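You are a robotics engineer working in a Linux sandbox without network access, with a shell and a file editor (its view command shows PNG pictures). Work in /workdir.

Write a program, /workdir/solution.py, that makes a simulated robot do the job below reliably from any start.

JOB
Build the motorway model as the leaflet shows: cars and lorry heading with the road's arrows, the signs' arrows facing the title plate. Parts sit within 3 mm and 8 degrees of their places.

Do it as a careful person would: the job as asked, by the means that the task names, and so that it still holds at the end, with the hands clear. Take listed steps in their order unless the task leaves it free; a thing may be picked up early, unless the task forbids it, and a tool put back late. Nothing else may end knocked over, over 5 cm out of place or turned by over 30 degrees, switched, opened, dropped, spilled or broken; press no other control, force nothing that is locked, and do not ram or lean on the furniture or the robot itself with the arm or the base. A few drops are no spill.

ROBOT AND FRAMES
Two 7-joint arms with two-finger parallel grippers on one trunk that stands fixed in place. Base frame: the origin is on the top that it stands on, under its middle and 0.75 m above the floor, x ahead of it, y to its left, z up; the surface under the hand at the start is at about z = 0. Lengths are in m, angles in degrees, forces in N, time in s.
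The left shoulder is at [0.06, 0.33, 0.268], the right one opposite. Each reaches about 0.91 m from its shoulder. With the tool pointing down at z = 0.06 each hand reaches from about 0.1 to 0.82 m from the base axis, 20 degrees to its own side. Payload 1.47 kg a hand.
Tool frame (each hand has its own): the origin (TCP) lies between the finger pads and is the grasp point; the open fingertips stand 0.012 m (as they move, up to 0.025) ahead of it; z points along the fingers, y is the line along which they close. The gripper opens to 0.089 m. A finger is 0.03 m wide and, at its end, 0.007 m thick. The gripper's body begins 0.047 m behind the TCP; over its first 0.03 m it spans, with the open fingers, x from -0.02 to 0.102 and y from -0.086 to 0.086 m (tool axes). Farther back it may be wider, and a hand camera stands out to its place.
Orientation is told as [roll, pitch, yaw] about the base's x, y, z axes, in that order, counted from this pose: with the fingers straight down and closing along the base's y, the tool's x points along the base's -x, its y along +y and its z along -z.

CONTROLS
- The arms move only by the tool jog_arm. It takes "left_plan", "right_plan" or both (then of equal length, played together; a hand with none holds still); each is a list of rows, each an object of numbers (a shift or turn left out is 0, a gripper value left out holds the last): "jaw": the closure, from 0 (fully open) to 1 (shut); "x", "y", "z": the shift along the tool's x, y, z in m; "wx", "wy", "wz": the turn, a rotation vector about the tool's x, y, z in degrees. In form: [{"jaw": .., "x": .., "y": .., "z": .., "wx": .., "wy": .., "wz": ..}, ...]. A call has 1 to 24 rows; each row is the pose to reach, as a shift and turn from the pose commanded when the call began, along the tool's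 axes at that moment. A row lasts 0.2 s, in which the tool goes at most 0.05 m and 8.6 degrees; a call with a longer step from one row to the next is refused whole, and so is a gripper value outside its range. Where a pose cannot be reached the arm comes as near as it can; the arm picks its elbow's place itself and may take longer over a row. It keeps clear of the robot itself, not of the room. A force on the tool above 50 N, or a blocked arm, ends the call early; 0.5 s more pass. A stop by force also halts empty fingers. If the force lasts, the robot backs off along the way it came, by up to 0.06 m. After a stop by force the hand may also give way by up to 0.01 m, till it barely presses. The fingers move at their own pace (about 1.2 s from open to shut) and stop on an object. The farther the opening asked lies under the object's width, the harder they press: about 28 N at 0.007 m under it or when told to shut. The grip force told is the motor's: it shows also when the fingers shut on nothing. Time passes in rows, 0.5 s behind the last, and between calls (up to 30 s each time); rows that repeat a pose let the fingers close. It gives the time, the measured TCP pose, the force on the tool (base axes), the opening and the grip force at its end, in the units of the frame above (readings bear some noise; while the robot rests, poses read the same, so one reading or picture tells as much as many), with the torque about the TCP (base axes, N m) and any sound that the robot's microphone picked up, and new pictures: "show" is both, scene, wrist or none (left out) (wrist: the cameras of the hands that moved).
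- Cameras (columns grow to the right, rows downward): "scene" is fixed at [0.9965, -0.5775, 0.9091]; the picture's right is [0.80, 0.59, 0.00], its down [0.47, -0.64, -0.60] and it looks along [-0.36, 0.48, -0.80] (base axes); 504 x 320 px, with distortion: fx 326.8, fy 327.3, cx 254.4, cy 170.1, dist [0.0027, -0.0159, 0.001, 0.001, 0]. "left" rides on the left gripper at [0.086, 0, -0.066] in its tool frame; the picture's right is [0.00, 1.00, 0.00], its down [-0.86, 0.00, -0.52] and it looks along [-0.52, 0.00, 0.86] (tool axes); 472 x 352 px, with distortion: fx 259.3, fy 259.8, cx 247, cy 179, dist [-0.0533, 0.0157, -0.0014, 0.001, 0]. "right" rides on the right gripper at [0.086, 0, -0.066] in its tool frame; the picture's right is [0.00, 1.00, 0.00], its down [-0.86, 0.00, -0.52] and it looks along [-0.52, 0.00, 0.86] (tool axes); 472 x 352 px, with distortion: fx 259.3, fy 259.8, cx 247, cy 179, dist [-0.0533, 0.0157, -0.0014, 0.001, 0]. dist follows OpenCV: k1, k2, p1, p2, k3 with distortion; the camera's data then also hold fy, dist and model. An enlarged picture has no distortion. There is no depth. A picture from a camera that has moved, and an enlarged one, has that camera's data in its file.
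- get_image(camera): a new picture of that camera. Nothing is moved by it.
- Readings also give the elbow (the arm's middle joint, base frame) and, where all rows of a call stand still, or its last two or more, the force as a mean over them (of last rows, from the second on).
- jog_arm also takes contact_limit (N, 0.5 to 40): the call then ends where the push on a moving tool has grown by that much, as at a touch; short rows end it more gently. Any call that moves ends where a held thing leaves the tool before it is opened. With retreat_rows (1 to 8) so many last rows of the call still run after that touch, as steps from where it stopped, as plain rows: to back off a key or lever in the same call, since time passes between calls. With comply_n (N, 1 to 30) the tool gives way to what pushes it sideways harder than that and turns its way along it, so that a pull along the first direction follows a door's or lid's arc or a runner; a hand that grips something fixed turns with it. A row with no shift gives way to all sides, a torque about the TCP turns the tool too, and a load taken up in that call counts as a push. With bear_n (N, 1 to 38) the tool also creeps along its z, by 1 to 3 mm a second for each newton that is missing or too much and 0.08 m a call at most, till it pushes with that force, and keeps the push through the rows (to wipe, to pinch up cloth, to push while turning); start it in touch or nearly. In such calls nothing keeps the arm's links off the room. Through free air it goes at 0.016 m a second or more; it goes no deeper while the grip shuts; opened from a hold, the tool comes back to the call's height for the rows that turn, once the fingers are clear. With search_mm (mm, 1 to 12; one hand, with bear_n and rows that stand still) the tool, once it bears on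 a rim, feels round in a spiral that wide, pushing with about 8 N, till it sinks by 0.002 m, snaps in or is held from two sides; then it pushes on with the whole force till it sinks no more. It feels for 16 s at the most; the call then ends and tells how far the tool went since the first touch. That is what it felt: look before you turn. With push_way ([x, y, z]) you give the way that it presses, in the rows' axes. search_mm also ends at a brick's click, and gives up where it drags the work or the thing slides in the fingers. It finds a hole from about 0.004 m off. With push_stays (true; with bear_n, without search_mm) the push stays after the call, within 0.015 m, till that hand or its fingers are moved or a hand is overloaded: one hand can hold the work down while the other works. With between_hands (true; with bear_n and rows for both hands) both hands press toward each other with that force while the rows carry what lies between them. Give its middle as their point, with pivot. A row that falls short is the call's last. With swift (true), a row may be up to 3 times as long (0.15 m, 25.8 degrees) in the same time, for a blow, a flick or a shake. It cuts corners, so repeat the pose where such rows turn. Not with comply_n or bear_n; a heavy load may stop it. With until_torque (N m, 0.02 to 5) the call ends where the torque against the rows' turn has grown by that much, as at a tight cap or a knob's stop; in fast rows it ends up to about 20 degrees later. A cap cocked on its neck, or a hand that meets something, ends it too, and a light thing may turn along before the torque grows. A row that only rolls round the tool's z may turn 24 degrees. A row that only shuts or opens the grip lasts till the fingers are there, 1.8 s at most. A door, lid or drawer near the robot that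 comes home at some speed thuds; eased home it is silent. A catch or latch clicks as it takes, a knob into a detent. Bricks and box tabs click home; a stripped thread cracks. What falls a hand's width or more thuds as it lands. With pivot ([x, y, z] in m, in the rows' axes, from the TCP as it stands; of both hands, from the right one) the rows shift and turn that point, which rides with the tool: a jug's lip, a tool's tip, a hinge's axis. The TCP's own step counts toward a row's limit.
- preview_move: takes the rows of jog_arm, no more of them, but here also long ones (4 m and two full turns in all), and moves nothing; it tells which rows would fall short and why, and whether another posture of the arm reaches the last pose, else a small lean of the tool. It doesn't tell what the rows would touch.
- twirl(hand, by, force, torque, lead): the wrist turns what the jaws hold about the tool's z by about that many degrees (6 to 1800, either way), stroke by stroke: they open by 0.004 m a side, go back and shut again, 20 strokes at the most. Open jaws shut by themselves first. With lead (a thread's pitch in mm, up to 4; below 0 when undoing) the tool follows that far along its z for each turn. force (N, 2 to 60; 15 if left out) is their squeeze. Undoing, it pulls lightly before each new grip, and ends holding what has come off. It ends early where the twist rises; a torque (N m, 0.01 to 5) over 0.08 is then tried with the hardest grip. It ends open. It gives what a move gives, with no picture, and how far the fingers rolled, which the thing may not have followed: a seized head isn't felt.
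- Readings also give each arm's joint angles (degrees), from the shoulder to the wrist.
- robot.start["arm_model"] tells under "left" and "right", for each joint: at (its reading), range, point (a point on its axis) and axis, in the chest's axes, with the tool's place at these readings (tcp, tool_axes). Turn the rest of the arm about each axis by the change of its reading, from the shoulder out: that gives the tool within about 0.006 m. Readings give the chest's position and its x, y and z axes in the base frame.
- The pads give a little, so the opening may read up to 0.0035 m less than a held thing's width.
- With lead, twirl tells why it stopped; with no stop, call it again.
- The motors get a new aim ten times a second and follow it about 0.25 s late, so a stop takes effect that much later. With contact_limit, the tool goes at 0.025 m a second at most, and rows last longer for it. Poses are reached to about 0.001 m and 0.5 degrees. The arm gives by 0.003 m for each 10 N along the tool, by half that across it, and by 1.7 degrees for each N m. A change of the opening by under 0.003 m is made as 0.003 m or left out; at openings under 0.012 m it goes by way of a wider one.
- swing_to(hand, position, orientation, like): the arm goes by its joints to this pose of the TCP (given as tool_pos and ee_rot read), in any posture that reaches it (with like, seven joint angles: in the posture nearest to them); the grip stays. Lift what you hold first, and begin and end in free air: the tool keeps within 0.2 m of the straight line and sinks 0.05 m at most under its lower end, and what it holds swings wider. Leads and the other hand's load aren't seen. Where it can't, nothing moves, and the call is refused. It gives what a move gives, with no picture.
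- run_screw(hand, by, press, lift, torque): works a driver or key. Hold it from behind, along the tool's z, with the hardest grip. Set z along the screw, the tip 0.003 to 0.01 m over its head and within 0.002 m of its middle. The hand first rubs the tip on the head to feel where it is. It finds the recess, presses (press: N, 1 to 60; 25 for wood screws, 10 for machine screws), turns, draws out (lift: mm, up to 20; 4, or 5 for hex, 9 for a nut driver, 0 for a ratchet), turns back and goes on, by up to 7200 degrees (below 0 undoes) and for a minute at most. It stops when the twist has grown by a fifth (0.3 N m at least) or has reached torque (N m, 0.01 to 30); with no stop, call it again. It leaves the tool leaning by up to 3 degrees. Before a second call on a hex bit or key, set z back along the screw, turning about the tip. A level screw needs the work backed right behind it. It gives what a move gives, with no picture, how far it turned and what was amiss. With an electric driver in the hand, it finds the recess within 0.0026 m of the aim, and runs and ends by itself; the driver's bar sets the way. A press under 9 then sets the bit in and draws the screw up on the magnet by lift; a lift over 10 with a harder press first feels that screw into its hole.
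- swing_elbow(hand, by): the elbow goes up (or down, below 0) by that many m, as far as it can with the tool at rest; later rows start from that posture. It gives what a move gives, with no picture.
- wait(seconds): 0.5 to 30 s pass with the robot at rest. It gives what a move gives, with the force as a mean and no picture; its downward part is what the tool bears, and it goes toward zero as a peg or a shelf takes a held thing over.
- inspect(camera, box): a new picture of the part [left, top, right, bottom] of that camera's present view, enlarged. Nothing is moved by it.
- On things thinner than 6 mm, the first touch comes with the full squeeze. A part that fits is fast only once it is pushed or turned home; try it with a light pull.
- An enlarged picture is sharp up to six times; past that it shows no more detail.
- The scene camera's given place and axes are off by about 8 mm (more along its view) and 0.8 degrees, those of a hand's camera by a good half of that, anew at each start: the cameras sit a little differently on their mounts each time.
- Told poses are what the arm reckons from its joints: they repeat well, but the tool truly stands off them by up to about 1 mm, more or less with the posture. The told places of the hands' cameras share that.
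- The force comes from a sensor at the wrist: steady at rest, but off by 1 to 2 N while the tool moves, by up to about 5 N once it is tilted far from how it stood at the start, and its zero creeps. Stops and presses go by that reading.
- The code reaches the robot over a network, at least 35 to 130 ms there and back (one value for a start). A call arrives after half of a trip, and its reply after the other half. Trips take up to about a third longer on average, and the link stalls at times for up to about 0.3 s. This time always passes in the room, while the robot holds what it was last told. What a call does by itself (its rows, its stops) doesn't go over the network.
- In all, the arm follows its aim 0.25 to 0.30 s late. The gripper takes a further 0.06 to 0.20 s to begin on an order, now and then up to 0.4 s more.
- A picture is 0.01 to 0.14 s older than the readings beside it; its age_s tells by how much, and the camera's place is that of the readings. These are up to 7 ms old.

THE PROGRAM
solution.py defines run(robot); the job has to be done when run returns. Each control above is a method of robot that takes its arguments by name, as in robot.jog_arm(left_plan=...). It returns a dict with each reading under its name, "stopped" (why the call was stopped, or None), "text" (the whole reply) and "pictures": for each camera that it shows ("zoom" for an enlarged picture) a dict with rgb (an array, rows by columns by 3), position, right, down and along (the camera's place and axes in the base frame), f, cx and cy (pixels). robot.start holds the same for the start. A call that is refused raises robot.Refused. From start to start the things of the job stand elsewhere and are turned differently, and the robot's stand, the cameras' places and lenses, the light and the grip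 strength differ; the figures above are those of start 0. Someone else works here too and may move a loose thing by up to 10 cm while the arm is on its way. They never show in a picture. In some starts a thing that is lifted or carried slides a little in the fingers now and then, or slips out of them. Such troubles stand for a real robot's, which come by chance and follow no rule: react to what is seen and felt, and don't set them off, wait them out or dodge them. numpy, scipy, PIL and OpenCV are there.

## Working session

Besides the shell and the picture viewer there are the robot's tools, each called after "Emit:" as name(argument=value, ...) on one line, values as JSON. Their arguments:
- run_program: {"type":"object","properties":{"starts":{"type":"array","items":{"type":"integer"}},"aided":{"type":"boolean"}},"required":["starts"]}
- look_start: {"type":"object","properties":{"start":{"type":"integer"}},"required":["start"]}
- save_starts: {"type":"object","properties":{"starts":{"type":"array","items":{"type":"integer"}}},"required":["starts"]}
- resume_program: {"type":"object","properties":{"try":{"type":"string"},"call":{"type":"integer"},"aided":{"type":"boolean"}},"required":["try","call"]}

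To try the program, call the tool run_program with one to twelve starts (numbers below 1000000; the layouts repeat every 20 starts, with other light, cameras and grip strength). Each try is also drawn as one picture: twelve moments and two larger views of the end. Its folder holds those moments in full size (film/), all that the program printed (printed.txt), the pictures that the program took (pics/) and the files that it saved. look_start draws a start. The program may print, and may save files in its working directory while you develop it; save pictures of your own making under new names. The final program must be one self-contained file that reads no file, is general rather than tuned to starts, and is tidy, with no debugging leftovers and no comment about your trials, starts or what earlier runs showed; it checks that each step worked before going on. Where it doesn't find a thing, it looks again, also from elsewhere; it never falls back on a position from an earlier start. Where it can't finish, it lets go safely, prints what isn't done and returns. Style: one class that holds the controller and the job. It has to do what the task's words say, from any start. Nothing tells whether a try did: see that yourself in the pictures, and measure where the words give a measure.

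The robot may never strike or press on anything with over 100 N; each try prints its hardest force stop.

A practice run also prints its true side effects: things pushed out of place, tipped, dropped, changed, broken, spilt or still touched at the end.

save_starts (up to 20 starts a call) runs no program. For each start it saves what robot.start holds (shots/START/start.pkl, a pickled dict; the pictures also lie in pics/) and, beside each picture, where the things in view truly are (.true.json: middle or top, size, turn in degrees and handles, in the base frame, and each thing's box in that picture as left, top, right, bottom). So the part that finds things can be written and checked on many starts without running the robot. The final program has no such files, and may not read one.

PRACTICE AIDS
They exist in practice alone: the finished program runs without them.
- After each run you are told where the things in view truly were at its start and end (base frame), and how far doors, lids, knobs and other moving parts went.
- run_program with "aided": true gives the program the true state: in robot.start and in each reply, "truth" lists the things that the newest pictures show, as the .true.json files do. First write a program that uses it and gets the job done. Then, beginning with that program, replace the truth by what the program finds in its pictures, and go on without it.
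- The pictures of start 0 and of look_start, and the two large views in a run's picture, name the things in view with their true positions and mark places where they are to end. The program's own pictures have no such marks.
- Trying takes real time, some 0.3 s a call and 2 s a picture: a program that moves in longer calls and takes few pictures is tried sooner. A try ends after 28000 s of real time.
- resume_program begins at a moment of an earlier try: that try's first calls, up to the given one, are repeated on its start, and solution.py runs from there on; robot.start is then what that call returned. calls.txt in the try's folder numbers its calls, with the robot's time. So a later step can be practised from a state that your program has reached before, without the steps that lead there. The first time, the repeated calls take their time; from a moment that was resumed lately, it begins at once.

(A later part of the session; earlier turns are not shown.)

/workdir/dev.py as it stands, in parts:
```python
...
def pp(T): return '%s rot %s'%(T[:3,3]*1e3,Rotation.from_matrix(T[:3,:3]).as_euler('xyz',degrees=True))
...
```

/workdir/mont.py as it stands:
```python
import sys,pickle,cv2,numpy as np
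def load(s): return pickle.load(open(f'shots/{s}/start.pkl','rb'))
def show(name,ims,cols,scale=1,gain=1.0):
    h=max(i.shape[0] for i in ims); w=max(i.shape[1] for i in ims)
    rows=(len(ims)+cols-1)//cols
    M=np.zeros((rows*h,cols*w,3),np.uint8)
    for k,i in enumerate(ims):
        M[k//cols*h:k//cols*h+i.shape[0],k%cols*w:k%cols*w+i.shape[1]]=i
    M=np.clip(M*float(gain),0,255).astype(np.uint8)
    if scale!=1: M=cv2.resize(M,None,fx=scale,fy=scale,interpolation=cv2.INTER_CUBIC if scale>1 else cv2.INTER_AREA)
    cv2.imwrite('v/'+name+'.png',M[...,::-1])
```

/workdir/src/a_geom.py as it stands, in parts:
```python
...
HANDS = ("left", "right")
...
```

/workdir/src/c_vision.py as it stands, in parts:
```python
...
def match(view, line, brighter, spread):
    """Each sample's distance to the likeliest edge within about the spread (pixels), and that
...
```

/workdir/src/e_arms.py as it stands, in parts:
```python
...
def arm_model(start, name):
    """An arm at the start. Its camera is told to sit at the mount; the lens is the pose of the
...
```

```bash
cd /workdir && ls runs; cat runs/007_start5/printed.txt | cut -c1-260; cat runs/007_start3/printed.txt | cut -c1-260; cat dev.py
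```

```text
002_start1
003_start7
004_start0
005_start0
005_start3
006_start3
006_start5
007_start3
007_start5
008_start19
008_start4
 leaf 0.43 (313.8 54.6 2.0 | 60.0 0.0 89.9) mat (522.1 10.4 6.0 | 0.0 0.0 -0.2)
 cal left sup 0.84 (499.7 -1.7 22.0 | -0.0 -0.0 90.2) (0.0 -0.1 2.1 | 0.3 -0.1 -0.0)
 cal left sup 0.86 (501.5 0.1 22.0 | 0.0 -0.0 89.5) (-0.9 2.0 2.4 | 0.2 -0.1 0.6)
 cal left sup 0.85 (501.6 -0.0 22.0 | 0.0 -0.0 89.6) (-1.3 2.3 2.4 | 0.2 -0.0 0.5)
 cal left sup 0.84 (501.8 -0.2 21.9 | 0.0 -0.0 89.8) (-1.3 2.6 2.5 | 0.3 -0.0 0.4)
 cal right sup 0.83 (501.8 -0.2 21.9 | 0.0 -0.0 89.8) (0.1 0.9 -2.5 | 0.0 -0.6 0.4)
 cal right sup 0.84 (501.6 -0.1 22.0 | 0.0 -0.0 89.8) (0.7 0.3 -2.4 | 0.0 -0.6 0.4)
 cal right sup 0.84 (501.4 0.2 22.0 | 0.0 -0.0 89.8) (1.4 0.2 -2.6 | 0.1 -0.7 0.4)
 cal right sup 0.83 (501.3 0.5 22.1 | 0.0 -0.0 89.8) (1.4 -0.0 -3.0 | 0.1 -0.7 0.3)
-- call 34 real 114
 find 21 views 90s: hedge 408,329,-122/177, hedge 347,293,31/89, hedge 437,190,98/0, white car 683,261,132/12, yellow car 587,197,-34/0, red car 673,322,-123/2, lorry 398,410,72/0, container 553,409,120/0, tree 521,348,7/0, tree 663,377,-5/0, tree 647,201,-4/0
 recheck 0.81 (1.8 -0.5 -0.0 | 1.4 -0.1 0.6)
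 recheck 0.77 (-2.0 -0.0 0.2 | 0.1 0.7 -2.2)
 ident hedge 2 looks (408.5 328.5 6.1 | -0.0 -0.0 58.4)
 recheck 0.76 (0.1 -0.5 0.7 | -1.2 -0.4 -0.3)
 ident hedge 1 looks (347.7 293.6 0.4 | -0.1 0.1 -10.2)
 recheck 0.84 (-0.4 -0.1 -0.0 | -0.0 0.0 0.0)
 ident hedge 1 looks (437.7 190.6 6.0 | -0.0 -0.0 99.0)
t161 p26 plan hedge left cost 0.9 w16 tilt 0>0  0.5s
 recheck 0.84 (-0.2 0.1 0.1 | 0.0 0.0 0.0)
 load w15.9 firm 0.68 slid 0.69 (-0.2 -0.2 0.2 | 0.4 -0.1 -0.1)
 base sup 0.85 (-1.3 -0.9 0.5 | -0.0 0.1 -0.0)
  #102 jog_arm {'contact_limit': 4} z 57.3 F [-0.1, -0.3, -0.4] stop: stopped in row 2 (left hand): the force on the tool changed by as much as was asked; the commanded pose now lies on the row's line, as far along as the tool got
  #103 jog_arm {'bear_n': 25.0} z 51.1 F [-5.4, 4.5, 22.6] stop: None
 recheck 0.79 (-0.2 -0.5 0.1 | 0.0 -3.0 -0.3)
 seat 0.79 (-1.9 -2.0 -0.5 | -0.2 -3.0 -0.0)
Setback: the hedge sits 2.8 mm and 3 degrees off
-- call 107 real 501
t190 p29 plan hedge left cost 2.1 w16 tilt 2>0  1.6s
 recheck 0.82 (-0.1 1.6 0.5 | -11.4 1.4 0.2)
 load w15.9 firm 0.61 slid 0.66 (-0.2 0.2 0.0 | 1.7 -0.0 -0.1)
 base sup 0.87 (-0.9 -1.4 0.6 | -0.0 0.1 -0.1)
  #122 jog_arm {'contact_limit': 4} z 63.1 F [0.5, 1.5, 0.5] stop: stopped in row 2 (left hand): the force on the tool changed by as much as was asked; the commanded pose now lies on the row's line, as far along as the tool got
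  #123 jog_arm {'bear_n': 25.0, 'search_mm': 4} z 54.1 F [-0.8, 1.3, 1.7] stop: stopped in row 4 (left hand): it sank and bears again, or is held from two sides; the commanded pose is now the measured one
 recheck 0.80 (-0.0 -1.0 -0.1 | -4.1 0.0 0.1)
 seat 0.80 (-4.4 1.1 -2.3 | -6.7 -0.1 0.4)
Setback: the hedge sits 4.7 mm and 1 degrees off
-- call 127 real 574
t221 p32 plan hedge left cost 2.4 w56 tilt 6>0  1.8s
 recheck 0.68 (1.3 -2.1 0.3 | 3.3 1.5 -2.0)
 load w56.8 firm 0.64 slid 0.68 (-2.5 0.2 1.9 | 0.3 11.2 -0.2)
 base sup 0.89 (-2.5 0.1 0.3 | 0.1 0.1 0.5)
 load w56.8 firm 0.69 slid 0.77 (-5.1 -0.0 3.3 | 0.1 -5.6 0.0)
 base sup 0.85 (-0.1 0.2 0.2 | 0.0 0.1 -0.0)
 load w56.8 firm 0.73 slid 0.80 (3.6 -0.0 -2.8 | 0.5 9.4 -0.4)
 base sup 0.87 (0.2 0.0 0.1 | 0.1 0.1 0.0)
  #150 jog_arm {'contact_limit': 4} z 59.5 F [0.3, 1.4, -0.3] stop: stopped in row 2 (left hand): the force on the tool changed by as much as was asked; the commanded pose now lies on the row's line, as far along as the tool got
  #151 jog_arm {'bear_n': 25.0, 'search_mm': 4} z 52.0 F [-4.3, -0.3, 8.5] stop: None
The hedge is in place.
 seat 0.67 (1.3 -0.2 0.2 | 0.9 0.6 -1.0)
-- call 155 real 723
t273 p37 plan hedge left cost 1.0 w16 tilt 0>0  0.1s
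 recheck 0.86 (-0.1 -0.0 -0.1 | 0.0 0.0 -0.2)
 load w15.9 firm 0.63 slid 0.72 (-0.4 -2.5 2.0 | -1.8 -0.2 -0.1)
 base sup 0.86 (-1.5 -0.7 0.5 | -0.0 0.0 -1.7)
  #171 jog_arm {'contact_limit': 4} z 52.4 F [0.5, 0.4, 1.0] stop: stopped in row 2 (left hand): the force on the tool changed by as much as was asked; the commanded pose now lies on the row's line, as far along as the tool got
  #172 jog_arm {'bear_n': 25.0} z 51.4 F [-6.5, 5.5, 23.9] stop: None
The hedge is in place.
 seat 0.74 (-1.0 -1.0 -0.1 | 0.9 -2.9 -0.3)
-- call 176 real 778
 ident white car 0 looks (681.3 262.0 6.5 | 11.1 -8.7 131.2)
t301 p40 plan white car left cost 1.3 w18 tilt 14>0  0.3s
 recheck 0.71 (-0.1 -1.0 0.9 | 1.0 -2.9 -0.2)
  #182 jog_arm {'contact_limit': 6} z 115.1 F [0.3, -0.1, -0.1] stop: stopped in row 2 (left hand): the arm was blocked (upper arm on something outside); the commanded pose is now the measured one
  #183 jog_arm {} z 126.4 F [0.3, 0.0, 0.0] stop: stopped in row 1 (left hand): the arm was blocked (upper arm on something outside); the commanded pose is now the measured one
 recheck 0.69 (-0.2 -0.2 0.3 | 0.0 0.6 -0.1)
Setback: no grip on the white car: stopped in row 2 (left hand): the arm was blocked (upper arm on something outside); the commanded pose is now the measured one
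-- call 185 real 799
t312 p42 plan white car left cost 2.3 w18 tilt 11>15  0.1s
 recheck 0.70 (0.6 1.0 -0.4 | 0.3 0.2 0.3)
 load w18.0 firm 0.65 slid 0.65 (0.2 -0.0 0.1 | -0.5 0.1 -0.1)
 base sup 0.87 (-1.0 -1.8 0.5 | -0.0 -0.0 -0.1)
  #200 jog_arm {'contact_limit': 4} z 55.0 F [0.4, 0.4, 0.9] stop: stopped in row 2 (left hand): the force on the tool changed by as much as was asked; the commanded pose now lies on the row's line, as far along as the tool got
  #201 jog_arm {'bear_n': 25.0} z 53.5 F [-4.3, 5.4, 24.5] stop: None
 recheck 0.68 (0.5 0.5 1.2 | -0.2 0.0 0.2)
 seat 0.68 (2.7 3.4 0.9 | 0.4 -0.1 0.0)
Setback: the white car sits 3.2 mm and 1 degrees off
-- call 205 real 865
t343 p45 plan white car left cost 1.7 w44 tilt 0>0  0.1s
 recheck 0.68 (0.3 -1.7 0.3 | -1.7 1.0 0.3)
 load w44.0 firm 0.58 slid 0.57 (-0.0 -0.4 -0.5 | 0.3 -0.0 0.1)
 base sup 0.85 (-0.7 -0.1 0.2 | 0.1 -0.0 -0.1)
  #222 jog_arm {'bear_n': 25.0} z 45.5 F [-1.0, -0.2, 1.4] stop: stopped in row 8 (left hand): the force on the tool passed its limit at 50 N (the readings are from after the stop); the commanded pose is now the measured one
 recheck 0.61 (-1.3 -0.3 2.9 | -2.1 -0.6 -1.2)
 seat 0.61 (1.1 1.6 -0.5 | -1.8 -0.6 -0.8)
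Setback: the white car sits 2.4 mm and 2 degrees off
-- call 226 real 920
t370 p48 plan white car left cost 1.6 w18 tilt 1>0  0.1s
 recheck 0.75 (0.4 0.9 1.2 | 1.4 0.7 -0.5)
 load w18.0 firm 0.62 slid 0.62 (0.2 0.1 -0.0 | -0.0 -0.1 -0.3)
 base sup 0.89 (-0.9 -1.7 0.4 | -0.0 -0.0 -0.0)
  #242 jog_arm {'contact_limit': 4} z 58.0 F [0.0, -0.1, -0.4] stop: stopped in row 2 (left hand): the force on the tool changed by as much as was asked; the commanded pose now lies on the row's line, as far along as the tool got
  #243 jog_arm {'bear_n': 25.0} z 51.9 F [-6.5, 5.8, 23.9] stop: None
 recheck 0.72 (0.4 0.3 0.6 | -1.6 0.1 0.3)
 seat 0.72 (3.7 4.0 1.1 | -1.1 -0.3 -0.1)
Setback: the white car sits 5.7 mm and 0 degrees off
-- call 247 real 967
t397 p51 plan white car left cost 1.7 w44 tilt 1>0  0.1s
 recheck 0.68 (-1.1 -0.2 0.3 | -0.2 0.5 -0.6)
 load w44.0 firm 0.62 slid 0.65 (0.2 0.2 -0.4 | 0.3 -0.8 -0.3)
 base sup 0.78 (-2.4 -1.7 0.6 | 0.0 -0.1 0.4)
  #263 jog_arm {'contact_limit': 4} z 57.7 F [0.1, -0.1, 0.3] stop: stopped in row 2 (left hand): the force on the tool changed by as much as was asked; the commanded pose now lies on the row's line, as far along as the tool got
  #264 jog_arm {'bear_n': 25.0, 'search_mm': 4} z 49.0 F [-0.4, 0.4, 1.0] stop: stopped in row 4 (left hand): it sank and bears again, or is held from two sides; the commanded pose is now the measured one
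 recheck 0.63 (1.1 0.8 2.0 | -0.6 -0.5 -0.3)
 seat 0.63 (-1.5 2.2 0.6 | -1.1 -0.6 -0.1)
Setback: the white car sits 3.1 mm and 1 degrees off
-- call 268 real 1035
t429 p54 plan white car left cost 1.5 w18 tilt 1>0  0.1s
 recheck 0.74 (0.4 0.3 1.2 | -1.3 0.4 0.5)
 load w18.0 firm 0.50 slid 0.59 (0.3 1.0 -1.3 | 3.1 0.1 0.0)
 base sup 0.89 (1.4 -2.2 0.4 | -0.0 -0.0 -0.2)
 load w18.0 firm 0.61 slid 0.61 (-0.0 0.1 0.1 | -0.1 -0.1 -0.1)
 base sup 0.89 (0.2 0.0 0.4 | -0.0 -0.0 -0.0)
  #288 jog_arm {'bear_n': 25.0} z 51.9 F [-5.1, 5.6, 23.6] stop: None
 recheck 0.75 (0.5 0.3 0.4 | 0.0 0.0 0.1)
 seat 0.75 (3.2 3.2 1.1 | 0.4 -0.4 0.2)
Setback: the white car sits 4.6 mm and 0 degrees off
Giving up: dev limit
Not in place: white car, yellow car, red car, lorry, container, tree
END t 465 real 1086 pictures 58 setbacks 8
 leaf 0.43 (299.6 -67.7 2.0 | 60.0 0.0 80.3) mat (493.7 -14.4 6.0 | 0.0 0.0 0.5)
 cal right sup 0.86 (501.5 6.7 22.0 | 0.0 -0.0 90.7) (0.0 2.4 -2.2 | -0.1 -0.1 -0.2)
 cal right sup 0.87 (502.3 0.4 22.0 | 0.0 -0.0 90.5) (-3.4 -0.9 -6.0 | -0.2 -0.2 -0.0)
 cal right sup 0.86 (502.2 0.5 22.0 | 0.0 -0.0 90.0) (-1.4 -0.4 -6.1 | -0.1 -0.6 0.3)
 cal right sup 0.85 (502.0 0.4 22.0 | 0.0 -0.0 90.1) (-1.5 -0.7 -6.2 | -0.1 -0.6 0.3)
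 cal left sup 0.84 (502.0 0.4 22.0 | 0.0 -0.0 90.0) (-2.4 -1.5 7.2 | 0.0 -0.2 -0.4)
 cal left sup 0.83 (502.0 0.3 22.0 | 0.0 -0.0 90.0) (-2.3 -1.8 7.5 | -0.1 -0.2 -0.4)
 cal left sup 0.85 (501.7 0.4 22.0 | 0.0 -0.0 90.0) (-1.9 -1.9 7.6 | -0.1 -0.2 -0.4)
 cal left sup 0.85 (501.6 0.4 22.0 | 0.0 -0.0 90.0) (-2.0 -2.0 7.5 | -0.1 -0.2 -0.4)
-- call 31 real 120
 find 20 views 103s: hedge 439,357,64/0, hedge 364,252,33/88, hedge 443,241,48/179, white car 675,-356,0/176, yellow car 579,360,-97/0, red car 494,368,-5/177, lorry 280,368,15/0, container 678,377,-109/178, tree 532,433,4/2, tree 517,246,-5/0, tree -, post 50
 find 33 views 4s: tree 667,155,-3/2
 ident tree 0 looks (534.4 432.5 4.6 | -1.4 -3.2 5.0)
 ident tree 0 looks (517.2 245.9 5.8 | -0.2 -0.2 -10.0)
 ident tree 0 looks (666.9 157.8 6.1 | -0.9 -2.2 -4.8)
t171 p34 plan tree left cost 0.2 w34 tilt 0>0  1.0s
 recheck 0.49 (-0.1 -0.1 0.2 | 0.1 0.1 0.5)
 load w32.8 firm 0.37 slid 0.48 (0.9 -0.9 0.5 | -2.8 -1.9 0.1)
 base sup 0.89 (-0.3 0.4 0.1 | -0.1 0.0 0.1)
 load w32.8 firm 0.47 slid 0.47 (0.0 0.1 0.0 | 0.1 -0.1 0.0)
 base sup 0.88 (-0.2 0.0 0.1 | -0.0 0.0 -0.0)
  #124 jog_arm {'bear_n': 25.0} z 76.0 F [-6.5, 5.8, 24.1] stop: None
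The tree is in place.
 seat 0.47 (0.7 -0.3 -0.0 | -0.8 -0.7 0.8)
-- call 128 real 575
 ident post 0 looks (510.0 -454.5 12.4 | 175.2 84.1 78.9)
 ident post 0 looks (585.9 -491.5 -0.1 | 0.0 -0.1 61.7)
t208 p38 plan post right cost 2.9 w12 tilt 0>0  0.7s
 recheck 0.59 (0.1 0.2 0.1 | -0.1 0.1 2.4)
 load w12.0 firm 0.59 slid 0.59 (-0.0 0.0 0.2 | -0.0 -0.4 0.0)
 base sup 0.88 (0.1 -1.5 0.2 | -0.0 0.0 -0.1)
  #145 jog_arm {'contact_limit': 4} z 72.3 F [-0.6, -0.1, 1.2] stop: stopped in row 2 (right hand): the force on the tool changed by as much as was asked; the commanded pose now lies on the row's line, as far along as the tool got
  #146 jog_arm {'bear_n': 25.0, 'search_mm': 4} z 64.2 F [0.1, -1.2, 10.1] stop: None
 recheck 0.70 (0.5 -0.3 1.2 | 0.6 0.3 -0.1)
 seat 0.70 (0.9 -1.1 0.8 | 0.2 -0.2 0.5)
Setback: the post sits 2.2 mm and 0 degrees off
-- call 150 real 692
t258 p41 plan post right cost 0.2 w12 tilt 0>0  0.2s
 recheck 0.67 (0.1 0.0 0.7 | 0.0 0.2 0.0)
 load w12.0 firm 0.72 slid 0.70 (0.6 0.2 -0.2 | 0.0 -0.1 0.0)
 base sup 0.87 (-1.0 0.2 0.4 | -0.0 0.0 -0.3)
  #165 jog_arm {'contact_limit': 4} z 71.0 F [-0.3, 0.2, 0.5] stop: stopped in row 2 (right hand): the force on the tool changed by as much as was asked; the commanded pose now lies on the row's line, as far along as the tool got
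  #166 jog_arm {'bear_n': 25.0} z 65.1 F [-5.6, -7.2, 25.2] stop: None
 recheck 0.66 (-0.4 -0.6 0.3 | 0.5 0.2 -2.0)
 seat 0.66 (2.9 -2.0 0.4 | 0.3 -0.2 -1.6)
Setback: the post sits 3.9 mm and 1 degrees off
-- call 170 real 738
t282 p44 plan post right cost 0.2 w12 tilt 0>0  0.3s
 recheck 0.68 (0.2 0.1 0.6 | -0.1 0.3 2.3)
 load w12.0 firm 0.64 slid 0.65 (0.6 0.1 -0.2 | -0.0 0.3 0.0)
 base sup 0.87 (1.4 -0.7 0.3 | -0.0 0.0 -0.1)
  #186 jog_arm {'bear_n': 25.0} z 65.6 F [-4.8, -6.0, 24.5] stop: None
 recheck 0.67 (0.5 -0.5 0.8 | 0.3 0.1 -0.4)
 seat 0.67 (3.2 -2.2 1.4 | 0.2 0.1 -0.6)
Setback: the post sits 4.4 mm and 1 degrees off
-- call 190 real 787
t307 p47 plan post right cost 0.2 w12 tilt 0>0  0.2s
 recheck 0.65 (0.1 0.2 0.4 | -0.0 -0.0 0.6)
 load w12.0 firm 0.58 slid 0.63 (-1.1 0.1 -1.5 | -0.1 -0.1 -0.0)
 base sup 0.86 (1.3 -1.2 0.3 | -0.0 0.0 -0.1)
  #206 jog_arm {'bear_n': 25.0} z 66.3 F [-5.6, -6.7, 25.7] stop: None
 recheck 0.66 (0.4 -0.4 0.6 | 0.4 0.2 0.1)
 seat 0.66 (3.0 -2.2 0.7 | 0.2 -0.0 0.2)
Setback: the post sits 4.0 mm and 0 degrees off
-- call 210 real 830
t331 p50 plan post right cost 0.2 w12 tilt 0>0  0.2s
 recheck 0.62 (0.4 0.1 0.5 | -0.1 -0.1 0.2)
 load w12.0 firm 0.68 slid 0.69 (0.1 0.2 -0.0 | 0.0 -0.1 0.0)
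 base sup 0.89 (1.3 -0.7 0.3 | -0.0 0.1 -0.2)
  #225 jog_arm {'contact_limit': 4} z 65.3 F [-0.5, 0.2, 0.9] stop: stopped in row 2 (right hand): the force on the tool changed by as much as was asked; the commanded pose now lies on the row's line, as far along as the tool got
  #226 jog_arm {'bear_n': 25.0} z 65.1 F [-5.1, -6.0, 24.0] stop: None
 recheck 0.68 (-0.1 -0.3 0.6 | 0.3 0.2 -0.7)
 seat 0.68 (3.3 -2.3 1.0 | 0.1 -0.1 -0.5)
Setback: the post sits 4.5 mm and 0 degrees off
-- call 230 real 878
t356 p53 plan post right cost 0.2 w12 tilt 0>0  0.3s
 recheck 0.67 (0.4 -0.1 0.7 | 0.1 0.1 0.3)
 load w12.0 firm 0.63 slid 0.64 (0.6 0.1 -0.4 | -0.0 0.7 -0.0)
 base sup 0.87 (1.3 -0.8 0.5 | -0.0 0.0 -0.2)
  #245 jog_arm {'contact_limit': 4} z 66.5 F [-0.5, 0.6, 1.2] stop: stopped in row 2 (right hand): the force on the tool changed by as much as was asked; the commanded pose now lies on the row's line, as far along as the tool got
  #246 jog_arm {'bear_n': 25.0} z 66.1 F [-6.3, -6.4, 24.6] stop: None
 recheck 0.69 (-0.5 -0.1 0.6 | 0.3 0.5 -0.6)
 seat 0.69 (2.7 -1.6 1.3 | 0.0 -0.0 -0.2)
Setback: the post sits 3.8 mm and 0 degrees off
-- call 250 real 922
t380 p56 plan post right cost 0.2 w12 tilt 0>0  0.3s
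 recheck 0.67 (-0.0 -0.1 0.4 | 0.1 0.1 0.4)
 load w12.0 firm 0.64 slid 0.64 (0.5 0.2 -0.3 | 0.1 0.5 0.0)
 base sup 0.88 (0.5 -1.4 0.3 | -0.0 0.0 -0.1)
  #265 jog_arm {'contact_limit': 4} z 66.8 F [-0.8, 0.5, 1.2] stop: stopped in row 2 (right hand): the force on the tool changed by as much as was asked; the commanded pose now lies on the row's line, as far along as the tool got
  #266 jog_arm {'bear_n': 25.0} z 66.3 F [-5.9, -4.4, 25.4] stop: None
 recheck 0.68 (-0.6 -0.4 0.4 | 0.2 0.7 -0.3)
 seat 0.68 (3.1 -2.5 1.8 | 0.1 0.1 -0.3)
Setback: the post sits 4.7 mm and 0 degrees off
-- call 270 real 966
t406 p59 plan post right cost 0.2 w12 tilt 0>0  0.3s
 recheck 0.66 (0.1 -0.1 0.1 | 0.0 -0.0 0.2)
 load w12.0 firm 0.58 slid 0.66 (-0.3 0.1 -1.6 | -0.0 0.1 -0.0)
 base sup 0.88 (1.5 -1.1 0.4 | -0.0 0.0 -0.3)
  #285 jog_arm {'contact_limit': 4} z 73.0 F [-0.4, 0.3, 0.5] stop: stopped in row 2 (right hand): the force on the tool changed by as much as was asked; the commanded pose now lies on the row's line, as far along as the tool got
  #286 jog_arm {'bear_n': 25.0, 'search_mm': 4} z 66.6 F [2.7, -1.7, 9.2] stop: None
The post is in place.
 seat 0.65 (0.9 -1.2 0.5 | 0.3 -0.1 -0.2)
-- call 290 real 1054
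t445 p62 plan post right cost 14.4 w12 tilt 9>8 STAGE (407.2 -147.1 18.6 | 180.0 84.0 60.0) 0.5s
 recheck 0.66 (-0.1 -0.1 -0.3 | -0.3 -0.3 0.6)
 load w12.0 firm 0.59 slid 0.65 (-1.4 -0.1 -1.7 | -0.2 0.7 -0.4)
  #303 jog_arm {'contact_limit': 4} z 36.8 F [-1.0, -0.3, 2.0] stop: stopped in row 2 (right hand): the force on the tool changed by as much as was asked; the commanded pose now lies on the row's line, as far along as the tool got
 recheck 0.70 (-0.1 0.5 -0.1 | 0.1 -0.4 -0.4)
-- call 307 real 1099
t470 p65 plan post left cost 8.8 w12 tilt 35>59  0.1s
 recheck 0.68 (0.5 -1.0 2.9 | 0.2 0.1 0.6)
 load w12.0 firm 0.49 slid 0.50 (0.9 -0.2 0.6 | 0.1 -0.1 0.0)
 base sup 0.89 (-0.1 0.1 -0.1 | 0.0 -0.0 -0.4)
  #325 jog_arm {'contact_limit': 4} z 63.1 F [0.1, 0.1, 1.0] stop: stopped in row 2 (left hand): the force on the tool changed by as much as was asked; the commanded pose now lies on the row's line, as far along as the tool got
  #326 jog_arm {'bear_n': 25.0} z 62.0 F [-5.6, 6.2, 24.1] stop: None
The post is in place.
 seat 0.63 (0.4 0.5 1.2 | -0.1 -0.2 -0.2)
-- call 330 real 1164
 ident beam 0 looks (357.6 -366.6 6.1 | 3.2 -2.1 38.9)
t506 p68 plan beam right cost 1.7 w16 tilt 3>0  0.4s
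 recheck 0.53 (1.7 -2.7 0.2 | -4.6 -5.7 1.5)
 load w14.7 firm 0.37 slid 0.42 (1.2 -0.1 0.3 | 0.0 2.8 0.3)
 base sup 0.86 (-0.4 -1.4 0.3 | 0.0 -0.0 0.1)
 load w14.7 firm 0.40 slid 0.40 (0.0 -0.0 0.0 | -0.1 -0.0 0.0)
 base sup 0.85 (-0.2 -0.1 0.2 | 0.0 -0.0 0.0)
  #351 jog_arm {'contact_limit': 4} z 119.1 F [-0.8, 0.3, 1.5] stop: stopped in row 2 (right hand): the force on the tool changed by as much as was asked; the commanded pose now lies on the row's line, as far along as the tool got
  #352 jog_arm {'bear_n': 25.0} z 116.1 F [-5.8, -4.5, 24.1] stop: None
 recheck 0.51 (-1.5 -0.5 -0.1 | -4.2 0.5 0.0)
 seat 0.51 (0.8 -2.8 0.1 | -4.6 -0.1 0.0)
Setback: the beam sits 2.6 mm and 3 degrees off
Giving up: dev limit
Not in place: beam, blue sign, green sign, orange sign, lamp, lamp
END t 550 real 1229 pictures 72 setbacks 8
import sys,glob,pickle,time
for _f in sorted(glob.glob('/workdir/src/*.py')): exec(compile(open(_f).read(),_f,'exec'))
from mont import show
from geo import logs,lab,ortho,tri,onz
np.set_printoptions(precision=3,suppress=True,linewidth=170)
def overlay(view,items,gain=1.3,scale=1):
    im=np.clip(view.rgb*gain,0,255).astype(np.uint8)
    if scale!=1: im=cv2.resize(im,None,fx=scale,fy=scale,interpolation=cv2.INTER_CUBIC)
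    for it in items:
        l=outline(it[0],it[1],view)
        for p in l.pixels: cv2.circle(im,tuple((((p+.5)*scale-.5)*16).astype(int)),10,(255,0,255),-1,cv2.LINE_AA,4)
    return im
def shapefit(fn,P,free,poses,obs,vtrust,ptrust=None,spreads=(2,1,.6,.4,.3,.25),quiet=False,pprior=3.0):
    """obs: list of [instance, view, correction(6)] ; returns P, poses"""
    P=dict(P); P0=dict(P); n=len(free); keys=list(poses); pose0=dict(poses); poses=dict(poses)
    for sp in spreads:
        S=fn(P); D=[]
        for k in free:
            Q=dict(P); Q[k]+=0.003; S2=fn(Q)
            j=cKDTree(np.c_[S2.points,S2.out*2e-4]).query(np.c_[S.points,S.out*2e-4])[1]
            d=(S2.points[j]-S.points)/0.003; d[np.linalg.norm(d,axis=1)>0.012]=0
            D.append((d,(S2.rounding[j]-S.rounding)/0.003))
        N=n+6*len(keys)+6*len(obs); H=np.zeros((N,N)); g=np.zeros(N); sup=[]
        for m,(key,v,c) in enumerate(obs):
            T=nudged(poses[key],c); l=outline(S,T,v)
            if len(l.index)==0: sup.append(0); continue
            sc=max(sp*MM*np.median(l.gain),.9); gap,w=match(v,l,S.brighter[l.index],sc)
            sup.append(np.mean(w*np.exp(-.5*(gap/sc)**2)))
            w=w/(1+(gap/(.8*sc))**2)**2/sc**2
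            J=np.zeros((len(gap),N))
            for a,(d,dr) in enumerate(D):
                J[:,a]=(l.slope[:,:3]*d[l.index]).sum(1)+dr[l.index]*np.where(l.rim,l.gain,(l.slope[:,:3]*S.out[l.index]).sum(1))
            a=n+6*keys.index(key); J[:,a:a+6]=l.slope; b=n+6*len(keys)+6*m; J[:,b:b+6]=l.slope
            H+=J.T@(J*w[:,None]); g+=J.T@(w*gap)
            H[b:b+6,b:b+6]+=vtrust; g[b:b+6]-=vtrust@c
        for m in range(len(obs)):
            b=n+6*len(keys)+6*m; H[b:b+6,b:b+6]+=np.eye(6)
        for a,k in enumerate(free): H[a,a]+=pprior**-2; g[a]+=(P0[k]-P[k])*pprior**-2
        for m,k in enumerate(keys):
            a=n+6*m; W=(ptrust or {}).get(k,trust(5,5)); H[a:a+6,a:a+6]+=W; g[a:a+6]+=W@offset(poses[k],pose0[k])
        C=np.linalg.inv(H); x=C@g
        for a,k in enumerate(free): P[k]+=x[a]
        for m,k in enumerate(keys): poses[k]=nudged(poses[k],x[n+6*m:n+6*m+6])
        for m,o in enumerate(obs): o[2]=o[2]+x[n+6*len(keys)+6*m:][:6]
    if not quiet: print(', '.join('%s=%.2f(%.2f)'%(k,P[k],C[a,a]**.5) for a,k in enumerate(free))); print('support',np.array(sup))
    return P,poses
def pp(T): return '%s rot %s'%(T[:3,3]*1e3,Rotation.from_matrix(T[:3,:3]).as_euler('xyz',degrees=True))
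_L=None
def calview(k,i):
    global _L
    _L=_L or logs(); e=_L[k][i]; v=develop(e['pic']); C=pickle.load(open('/workdir/cal.pkl','rb')).get((k,e['cam']),np.eye(4)); v.pose=v.told@C
    v.pic=dict(e['pic'],position=v.pose[:3,3],right=v.pose[:3,0],down=v.pose[:3,1],along=v.pose[:3,2]); return v
_K=None
def KIT():
    global _K
    _K=_K or kit(); return _K
def rec(run,n):
    """view n of a dev run with the state at that time"""
    d=pickle.load(open(f'/workdir/runs/{run}/dev/{n:03d}.pkl','rb')); p=dict(d['pic'],rgb=cv2.imdecode(d['pic']['rgb'],1)); v=develop(p); a=d['arms'][d['cam']]
    v.pose=v.told@a['lens']; v.tool=v.told@inverse(a['mount']); v.blockers=[(fingers(round(a['opening']/MM)),v.tool)]; v.d=d; v.a=a; v.raw=p['rgb']; v.number=n
    v.things=[(KIT()[q[0]].shape,q[1],q[0]) for q in d['parts'] if q[1] is not None]
    v.load=None if a['load'] is None else (KIT()[d['parts'][a['load']][0]].shape,v.tool@a['held'],d['parts'][a['load']][0])
    return v
def state(run,upto,at=None,keep=True):
    """a Builder with the views 1..upto of a run and the state believed at picture `at`"""
    r=Record(start=pickle.load(open(f'/workdir/runs/{run}/dev/start.pkl','rb')),Refused=KeyError); b=Builder(r)
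    d=pickle.load(open(f'/workdir/runs/{run}/dev/{at or upto:03d}.pkl','rb')); b.base.pose,b.mat.pose,b.leaflet.pose=d['base'],d['mat'],d['leaflet']; b.lowest=OVER_PARTS
    A={a.name:a for a in b.arms}
    for a in b.arms: a.lens=d['arms'][a.name]['lens']
    for n in range(max(1,upto-35),upto+1):
        v=rec(run,n); v.arm=A[v.d['cam']]; v.pose=v.told@v.arm.lens
        if v.load: v.blockers.append(v.load[:2])
        b.views.append(v)
    b.pictures=upto+1
    if keep:
        for p,q in zip(b.parts,d['parts']): p.pose=q[1]
    return b
def crop(v,S,P,s=3,pad=12,raw=False,size=None):
    u=project(v,carry(inverse(v.pose)@P,S.corners))[0]; lo=np.maximum(u.min(0)-pad,0).astype(int); hi=np.minimum(u.max(0)+pad,v.rgb.shape[1::-1]).astype(int)
    im=overlay(v,[] if raw else [(S,P)],1.4,s); return im[lo[1]*s:hi[1]*s,lo[0]*s:hi[0]*s]
```

```bash
cd /workdir && cat > t_drift.py <<'EOF'
from dev import *
import re
for run in ('007_start5','007_start3'):
    st=pickle.load(open(f'runs/{run}/dev/start.pkl','rb')); A={h:arm_model(st,h) for h in HANDS}; last={}
    rows=[]
    for l in open(f'runs/{run}/dev_calls.txt'):
        m=re.match(r'(\d+) t\S+ r\S+ (\w+) (\w+) (.*) -> .* q (\[.*?\])',l)
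        if not m: continue
        q=np.radians(eval(m.group(5))); h=m.group(3)
        if m.group(2)=='jog_arm' and h in last and np.abs(q-last[h]).max()>.15: rows.append((int(m.group(1)),h,np.degrees(last[h]),np.degrees(q-last[h])))
        if m.group(2)=='swing_to':
            like=np.array(eval(m.group(4))['like']); d=np.degrees(q)-like
            if np.abs(d).max()>2: print('swing',m.group(1),like.round(),d.round(1))
        last[h]=q
    for r in sorted(rows,key=lambda r:-abs(r[3][2]))[:12]: print(r[0],r[1],r[2].round(),r[3].round(1))
    print(np.percentile([abs(r[3][2]) for r in rows],[50,75,90]))
EOF
python3 t_drift.py; cat t_beam2.py; cat t_leaf.py | head -40; python3 -c "
import pickle;from dev import *
L=pickle.load(open('leaves.pkl','rb'))
for k in L: print(k,pp(L[k]))"
```

```text
swing 2 [ -48.  -31.    0.  112.    0.   99. -153.] [ 3.7 -0.2 -2.4  0.1 -1.3  0.1  1.5]
swing 4 [49. -2.  0. 85.  2. 98. 50.] [-4.8 -0.1  4.6  0.2  0.2 -0.2 -0.1]
swing 15 [ 49.   4.   0. 121. -35.  47.  87.] [-10.3   0.2  10.5  -0.1  -1.    0.5   0.7]
swing 23 [  25.   44.    0.   58.   18.  100. -140.] [-1.7 -0.2  3.3  0.4 -2.1 -0.6  0.9]
swing 29 [ 41.  -4.   0. 135. -28.  26.  48.] [ 2.3 -0.1 -2.2  0.  -0.8  0.2  0.6]
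swing 32 [ 22.   4.   0. 122.  21.  49.  99.] [ 9.5 -0.  -9.8  0.1  1.   0.2 -0.9]
swing 35 [-20.  -1.   0. 115.  -0.  66.  70.] [ 28.5  -0.  -28.1  -0.1  -0.6   0.1   0.6]
swing 54 [-22.   1.   0. 112.   0.  67.  68.] [-3.2  0.2  3.2 -0.2 -0.2  0.4  0.2]
swing 60 [-48.  -6.   0. 121.   0.  65.  42.] [ 4.1  0.  -3.8 -0.  -0.4 -0.   0.5]
swing 66 [-23.  20.   0.  89.   0.  71. 126.] [ 1.6  0.1 -2.1 -0.2  0.6  0.2 -0.4]
swing 72 [ 30. -16.   0. 146. -25.  58. -60.] [ 2.  -0.1 -1.9  0.  -0.5  0.3  0.5]
swing 84 [ 37.  13.   0.  98. -13.  87. -35.] [-3.1  0.   3.5  0.  -0.5  0.2  0.6]
swing 89 [ 20.  -5.   0. 139.  -0.  46.  29.] [ 5.1  0.1 -5.1 -0.1 -0.9  0.2  0.9]
swing 109 [ 45.  11.   0. 120.  -3.  52.  46.] [-2.5 -0.   2.6 -0.  -0.3  0.   0.2]
swing 116 [ 44.   8.   0. 122.   0.  50.  43.] [-2.3  0.   2.3 -0.2 -0.3  0.1  0.3]
swing 130 [ 47.   5.   0. 129.  -7.  42. -38.] [-8.3  0.1  8.5 -0.1 -1.3  0.1  1. ]
swing 208 [ 45.  26.   0.  99.  -0.  55. -47.] [-2.1  0.   2.5  0.1 -1.4 -0.1  0.8]
swing 215 [ 45.  25.   0.  99.   0.  56. -47.] [-3.1  0.1  3.8 -0.  -2.1  0.1  1.5]
swing 271 [44. 27.  0. 97.  1. 57. 42.] [-2.  -0.1  2.3  0.1 -1.2  0.   0.4]
swing 278 [45. 26.  0. 97.  0. 57. 43.] [-2.  -0.   2.3 -0.1 -1.3 -0.   1. ]
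swing 294 [ -1.   1.   2. 102.   0.  78.  78.] [ 4.7 -0.4 -4.9  0.5  0.4 -0.4 -0.1]
93 left [ 25.  -1.  -5. 141.   0.  40.  29.] [ -5.    9.4   5.2   2.4  -0.8 -12.4   0.3]
115 left [ 46.  14.   0. 133. -21.  27.  65.] [ -1.1 -11.5   2.4  -3.3   6.5  14.3  -6.7]
216 left [ 42.  25.   4.  99.  -2.  56. -45.] [ 1.8  5.5 -2.4  3.5  1.4 -9.5 -1.1]
113 left [ 42.  13.   3. 121.  -4.  49.  48.] [  3.5   1.7  -2.3  12.4 -17.1 -21.6  17.3]
141 left [ 42.  15.   2. 126.  -0.  38. -46.] [ 5.4  5.7 -2.1 -9.9 -9.7 13.3 10.6]
136 left [ 36.  17.   8. 129.  -7.  31. -42.] [ -1.4 -10.8   1.8  -3.6   3.6  14.1  -2.9]
153 left [ 47.  24.   1. 115. -14.  52. -34.] [ 0.5 -4.   1.2 -5.3  1.1  9.8 -0.9]
147 left [ 44.  18.   1. 122.  -7.  44. -40.] [ 4.2  5.1 -1.1 -9.  -5.7 11.8  7.4]
193 left [   8.   49.    2.   75.  -11.   63. -124.] [-0.3 -7.1  1.  -6.2  0.4 13.2 -1.8]
83 left [ -8. -51.   2. 167.   8.  60. 124.] [ 0.  -2.4 -1.  -9.  -1.4 11.2  1.4]
214 left [ 42.  34.   3. 100.  -2.  47. -45.] [-0.8 -7.4  0.9 -3.6  0.3 11.1 -0.1]
125 left [ 44.  16.   1. 129.  -6.  32.  50.] [-0.2 -7.9  0.9 -1.   1.2  8.9 -0.7]
[0.4  1.   2.26]
swing 3 [ 50. -10.   0.  94.   2.  97.  50.] [-3.1  0.3  2.6 -0.4  0.5  0.5 -0.2]
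swing 6 [ 30. -13.   0. 144.  14.  35. 140.] [-2.8 -0.   2.6 -0.1  1.4  0.2 -1.2]
swing 12 [  22.   27.    0.   87.   26.   79. -121.] [-1.8 -0.2  2.3  0.3 -0.9 -0.6  0.6]
swing 18 [-7. -2. -0. 98.  1. 85. 22.] [ 3.3 -0.1 -3.   0.3 -0.3 -0.3  0.2]
swing 23 [ 52.  27.   0.  89. -17.  72. -61.] [-2.2 -0.3  2.6  0.4 -1.1 -0.1  0.5]
swing 26 [ 29.  -7.   0. 137.  15.  36. 138.] [ 4.7 -0.1 -4.5  0.  -1.4  0.1  1.1]
swing 29 [ 49.   4.   0. 121. -35.  47.  87.] [-6.6  0.1  6.8 -0.  -0.9  0.3  0.4]
swing 32 [-16.  -3.   0. 117.   0.  66.  74.] [ 3.2 -0.1 -3.3  0.1  0.1 -0.  -0.2]
swing 44 [ -4.   5.   0. 107.   0.  68.  86.] [-4.8 -0.1  5.   0.2 -0.6 -0.3  0.5]
swing 47 [ -5.  21.   0.  93. -29.  53.  70.] [ 2.   0.2 -2.2 -0.2  0.8 -0.1 -0.3]
swing 54 [  3.  -3.   0. 117.   0.  66. -27.] [-3.8  0.   3.9 -0.   0.1  0.   0.3]
swing 57 [  1.   6.   0. 106.   0.  68. -89.] [-3.   0.3  3.2 -0.5 -0.5  0.4  0.5]
swing 66 [ 17.  -2.   0. 116.   0.  66. -73.] [-2.2 -0.3  2.1  0.1  0.2  0.2 -0.3]
swing 69 [ 24.   2.   0. 111.   0.  67. -66.] [-5.6 -0.1  5.7 -0.  -0.2  0.3 -0. ]
swing 72 [ -1.  -6.   0. 120.   0.  66. -91.] [ 7.2  0.  -6.9 -0.1 -0.7  0.2  0.5]
swing 85 [-21.  -1.   0. 115.   0.  66.  69.] [-2.4 -0.   2.3  0.   0.3  0.  -0. ]
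swing 88 [-14.  -4.   0. 118.   0.  66.  76.] [-5.9 -0.1  5.8  0.1  0.5 -0.  -0.3]
swing 94 [ -1.  -3.   0. 116.   0.  66. 149.] [-2.4 -0.1  2.2 -0.   0.2  0.1 -0.1]
swing 103 [  6.   4.   0. 109.   0.  67. 126.] [ 2.2 -0.  -2.5 -0.   0.2 -0.1 -0.2]
swing 132 [-17.  21.   0. 105.   0.  54. -78.] [-2.5  0.   2.8  0.  -1.4  0.   0.8]
swing 139 [ 53.  18.   0.  97.   0.  65. -38.] [-1.8  0.1  2.2 -0.3 -0.9  0.4  0.7]
swing 159 [ 52.  21.   0. 103.   0.  57. -38.] [-2.9  0.1  3.2 -0.2 -1.3  0.4  0.8]
swing 172 [ 52.  19.   0.  99.   0.  62. -36.] [-2.4  0.1  2.7 -0.3 -1.1  0.3  0.6]
swing 192 [ 52.  20.   0.  97.   0.  63. -37.] [-2.6  0.1  3.1 -0.3 -1.3  0.1  1.1]
swing 199 [ 52.  21.   0. 102.   0.  57. -38.] [-2.1  0.1  2.2 -0.1 -0.6  0.1  0.3]
swing 232 [ 52.  20.   0.  97.   0.  63. -37.] [-3.1  0.2  3.6 -0.2 -1.2  0.2  0.6]
swing 239 [ 52.  22.   0. 101.   0.  57. -37.] [-2.4  0.   2.8 -0.1 -1.3 -0.1  0.6]
swing 259 [ 52.  22.   0. 101.   0.  57. -37.] [-2.7  0.2  3.1 -0.1 -1.6  0.1  1.2]
swing 272 [ 52.  21.   0.  95.  -0.  63. -37.] [-2.5 -0.2  3.   0.2 -1.2 -0.3  1. ]
swing 279 [ 52.  23.   0. 100.   0.  57. -37.] [-2.1 -0.   2.4  0.1 -1.1  0.   0.7]
swing 292 [-15.   1.   0. 122. -11.  55. -92.] [ 6.1  0.  -5.9 -0.1  0.1 -0.  -0.1]
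swing 299 [ 27.  -8.   0. 139.  -6.  56. -29.] [-3.1  0.1  3.1 -0.1  0.5  0.3 -0.5]
swing 311 [ 12.   6.   0.  92. -13.  95.   7.] [-6.5 -0.1  6.8  0.1 -0.8  0.1  0.4]
swing 319 [  36.    3.    0.  133.   91.   45. -126.] [ 3.5 -0.1 -3.5 -0.  -0.3 -0.1  0.2]
swing 334 [-48. -31.   0. 112.   0.  99. -78.] [ 2.9 -0.1 -1.9 -0.  -0.9 -0.   1.3]
swing 342 [ 44.   5.   0. 117.   0.  58. -44.] [-7.6  0.1  7.7 -0.  -0.7  0.1  0.5]
293 right [ -9.   1.  -6. 122. -11.  55. -92.] [ -6.3   9.4   5.3   6.5  -3.1 -15.6   4.1]
339 right [-12. -20.   2. 160.   6.  42. -54.] [  7.1  10.9  -4.7   8.8   9.8 -26.4  -9.4]
320 left [  40.    2.   -4.  133.   90.   45. -126.] [ -5.   18.    4.3  -2.2  14.5   2.9 -21.7]
341 right [ -5.  -9.  -3. 168.  16.  16. -64.] [ -5.7 -30.    2.4 -13.2 -10.7  43.    9.5]
298 right [-15.  19.  -2. 130. -17.  29. -86.] [ -0.7 -13.6   1.8  -3.4   4.7  16.8  -5.4]
276 right [ 49.  24.   3.  99.  -2.  58. -36.] [  1.4   6.2  -1.8   4.9   0.6 -11.8  -0.4]
236 right [ 49.  23.   4. 101.  -2.  56. -35.] [ 1.5  7.  -1.7  3.3  0.7 -9.9 -1. ]
296 right [-15.  11.  -1. 129. -14.  39. -88.] [ -0.3   8.3  -1.6   1.6  -3.5 -10.5   2.3]
313 left [ 70.  43.   2.  72. -27.  91. -43.] [  0.3  24.1  -1.5 -34.4   0.3   8.7  -5.5]
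288 right [ 49.  30.   4. 104.  -3.  46. -35.] [-0.7 -6.6  1.2 -2.8  0.8  9.8 -0.2]
305 right [ 24.   7.   3. 144. -10.  38. -24.] [ 0.3 -8.2  1.  -3.5  2.7 11.6 -1.8]
178 right [ 49.  29.   4. 106.  -2.  45. -37.] [-0.8 -7.3  1.  -4.5  0.4 11.9 -0.2]
[0.6 1.  1.8]
from dev import *
def mk(P):
    nodes=np.linspace(-P['n'],P['n'],17)
    braces=[patch("grey",side,s*7.8,[(nodes[k],P['b0']+(P['b1']-P['b0'])*(k%2)),(nodes[k+1],P['b1']-(P['b1']-P['b0'])*(k%2))],RIDGE) for s,side in((1,"+y"),(-1,"-y")) for k in range(16)]
    rails=[patch("grey","+z",18,[(-118,s*P['r']),(118,s*P['r'])],RIDGE) for s in(1,-1)]
    holes=[patch("dark",side,z,oblong(x,0,P['h'],P['h']),-1) for side,z in(("+z",18),("-z",0)) for x in(110,-110)]
    return build([block("grey",P['L'],P['W'],(P['z0'],18))]+[peg("grey",x,0,18,P['pl'],P['pw'],P['ph']) for x in(-P['px'],0,P['px'])],braces+holes+rails,2,3)
P=dict(n=119,b0=2,b1=17,r=7.4,h=6.7,L=238,W=16.4,z0=0,pl=14,pw=6,ph=8,px=66)
obs=[];poses={}
for run,at,ns in(('007_start3',34,range(2,69)),('007_start5',34,range(2,34))):
    v0=rec(run,at); poses[run]=[t[1] for t in v0.things if t[2]=='beam'][0]; S=mk(P)
    for n in ns:
        v=rec(run,n); v.pose=v.told@v0.d['arms'][v.d['cam']]['lens']; l=outline(S,poses[run],v)
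        if len(l.index)>250 and np.median(l.gain)>750:
            if v.load: v.blockers.append(v.load[:2])
            obs.append([run,v,np.zeros(6)]); print(run,n,len(l.index),int(np.median(l.gain)))
for n in(70,71):
    v=rec('007_start3',n); poses[n]=v.load[1] if v.load else [t[1] for t in v.things if t[2]=='beam'][0]; obs.append([n,v,np.zeros(6)])
Q,poses2=shapefit(mk,P,[k for k in P if k!='z0'],poses,obs,np.linalg.inv(doubt(.5,.15)),{k:np.linalg.inv(doubt(3,3)) for k in poses})
for k in poses: print(k,pp(poses[k]),'->',pp(poses2[k]))
S=mk(Q); S0=KIT()['beam'].shape
print([(o[1].number,round(appraise(S0,nudged(poses2[o[0]],o[2]),[o[1]]).score,2),round(appraise(S,nudged(poses2[o[0]],o[2]),[o[1]]).score,2),round(appraise(S,nudged(poses2[o[0]],o[2]),[o[1]]).colours,2)) for o in obs])
show('a',[overlay(o[1],[(S,nudged(poses2[o[0]],o[2]))],1.2,2.5)[:,400:850] for o in obs if o[1].number in(68,70,71)],3)
from dev import *
from truth import things
from mont import load
S=leaflet(); ims=[]
for run in ('007_start5','007_start3'):
    last=rec(run,30); L=last.d['leaflet']
    V=[rec(run,n) for n in range(1,10)]
    for v in V: v.pose=v.told@last.d['arms'][v.d['cam']]['lens']
    V.sort(key=lambda v:-len(outline(S,L,v).index))
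    g=fit(S,L,V,L,trust(10,2,L),(4,3,2,1,.7)); print(pp(L),'|',pp(g.pose),g.support)
    ims+=[overlay(v,[(S,L)],1.2,1.5) for v in V[:2]]
show('a',ims,2)
out={}
for k in range(20):
    st=load(k); v=develop(st['pictures']['scene']); T=[t for t in things(k) if t['name']=='base'][0]; B=model_base([])
    f=seek(Record(shape=B,rest=shift(z=.022)),180,grid(np.r_[T['centre'][:2],0],.05,.008),[v],.008); true=shift(*T['centre'][:2],.022)@turn('z',T['yaw'])
    if apart(true,f.pose)[1]>90: true=true@turn('z',180)
    v.pose=shift(*(true[:3,3]-f.pose[:3,3]))@v.pose; v.clear=None
    sy=-.3 if k in(4,8,14,15,17,18) else 0
    th=Record(shape=S,rest=turn('z',90-30)@resting(S,turn('x',60))); g=seek(th,60,grid((.22,sy,0),(.12,.25),.01),[v],.01)
    th.rest=turn('z',90)@resting(S,turn('x',60)); P=levelled(th,g.pose); out[k]=P
    print(k,'%.2f'%g.score,pp(P),'top corners',carry(P,np.array([[.21,.302,0],[-.21,.302,0]]))[:,:2].ravel())
pickle.dump(out,open('leaves.pkl','wb'))
0 [334.913 -75.875   2.   ] rot [60.     0.    89.603]
1 [296.628  39.217   2.   ] rot [60.     0.    98.087]
2 [305.156  38.206   2.   ] rot [60.     0.    92.391]
3 [295.681 -51.318   2.   ] rot [60.     0.    79.021]
4 [ 325.055 -358.915    2.   ] rot [60.     0.    90.551]
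5 [306.943  51.208   2.   ] rot [60.     0.    90.815]
6 [307.409 -41.193   2.   ] rot [60.     0.    84.296]
7 [315.329  25.449   2.   ] rot [60.     0.    95.451]
8 [ 323.392 -257.407    2.   ] rot [60.     0.    91.202]
9 [299.949 -30.746   2.   ] rot [60.     0.    82.609]
10 [313.051 -38.685   2.   ] rot [60.     0.    86.834]
11 [305.557  55.14    2.   ] rot [60.     0.    91.993]
12 [316.341 -40.392   2.   ] rot [60.    0.   86.85]
13 [321.527  -5.482   2.   ] rot [60.     0.    95.368]
14 [ 330.378 -303.138    2.   ] rot [60.     0.    92.433]
15 [ 340.508 -304.85     2.   ] rot [60.    0.   88.95]
16 [303.575  16.571   2.   ] rot [60.     0.    87.076]
17 [ 333.853 -287.874    2.   ] rot [60.     0.    88.746]
18 [ 328.772 -385.533    2.   ] rot [60.     0.    93.267]
19 [270.48 -44.1    2.  ] rot [60.     0.    88.388]
```

```bash
cd /workdir && sed -i 's/np.where(l.rim,l.gain,(l.slope\[:,:3\]\*S.out\[l.index\]).sum(1))/l.gain/' dev.py && time python3 t_beam2.py 2>&1 | tail -30
```

```text
007_start3 17 681 841
007_start3 18 621 1134
007_start3 19 376 1046
007_start3 20 779 1026
007_start3 21 457 871
007_start3 22 446 807
007_start3 23 678 1107
007_start3 24 550 1095
007_start3 25 772 982
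007_start3 26 342 1055
007_start3 64 267 1465
007_start3 66 504 1050
007_start3 68 569 1708
007_start5 6 309 983
007_start5 10 803 843
007_start5 11 642 988
007_start5 12 438 853
007_start5 13 540 1080
007_start5 15 367 1017
Traceback (most recent call last):
  File "/workdir/t_beam2.py", line 19, in <module>
    Q,poses2=shapefit(mk,P,[k for k in P if k!='z0'],poses,obs,np.linalg.inv(doubt(.5,.15)),{k:np.linalg.inv(doubt(3,3)) for k in poses})
             ~~~~~~~~^^^^^^^^^^^^^^^^^^^^^^^^^^^^^^^^^^^^^^^^^^^^^^^^^^^^^^^^^^^^^^^^^^^^^^^^^^^^^^^^^^^^^^^^^^^^^^^^^^^^^^^^^^^^^^^^^^^^
  File "/workdir/dev.py", line 40, in shapefit
    a=n+6*m; W=(ptrust or {}).get(k,trust(5,5)); H[a:a+6,a:a+6]+=W; g[a:a+6]+=W@offset(poses[k],pose0[k])
                                    ~~~~~^^^^^
TypeError: trust() missing 1 required positional argument: 'pose'
real	0m2.327s
user	0m2.374s
sys	0m0.290s
```

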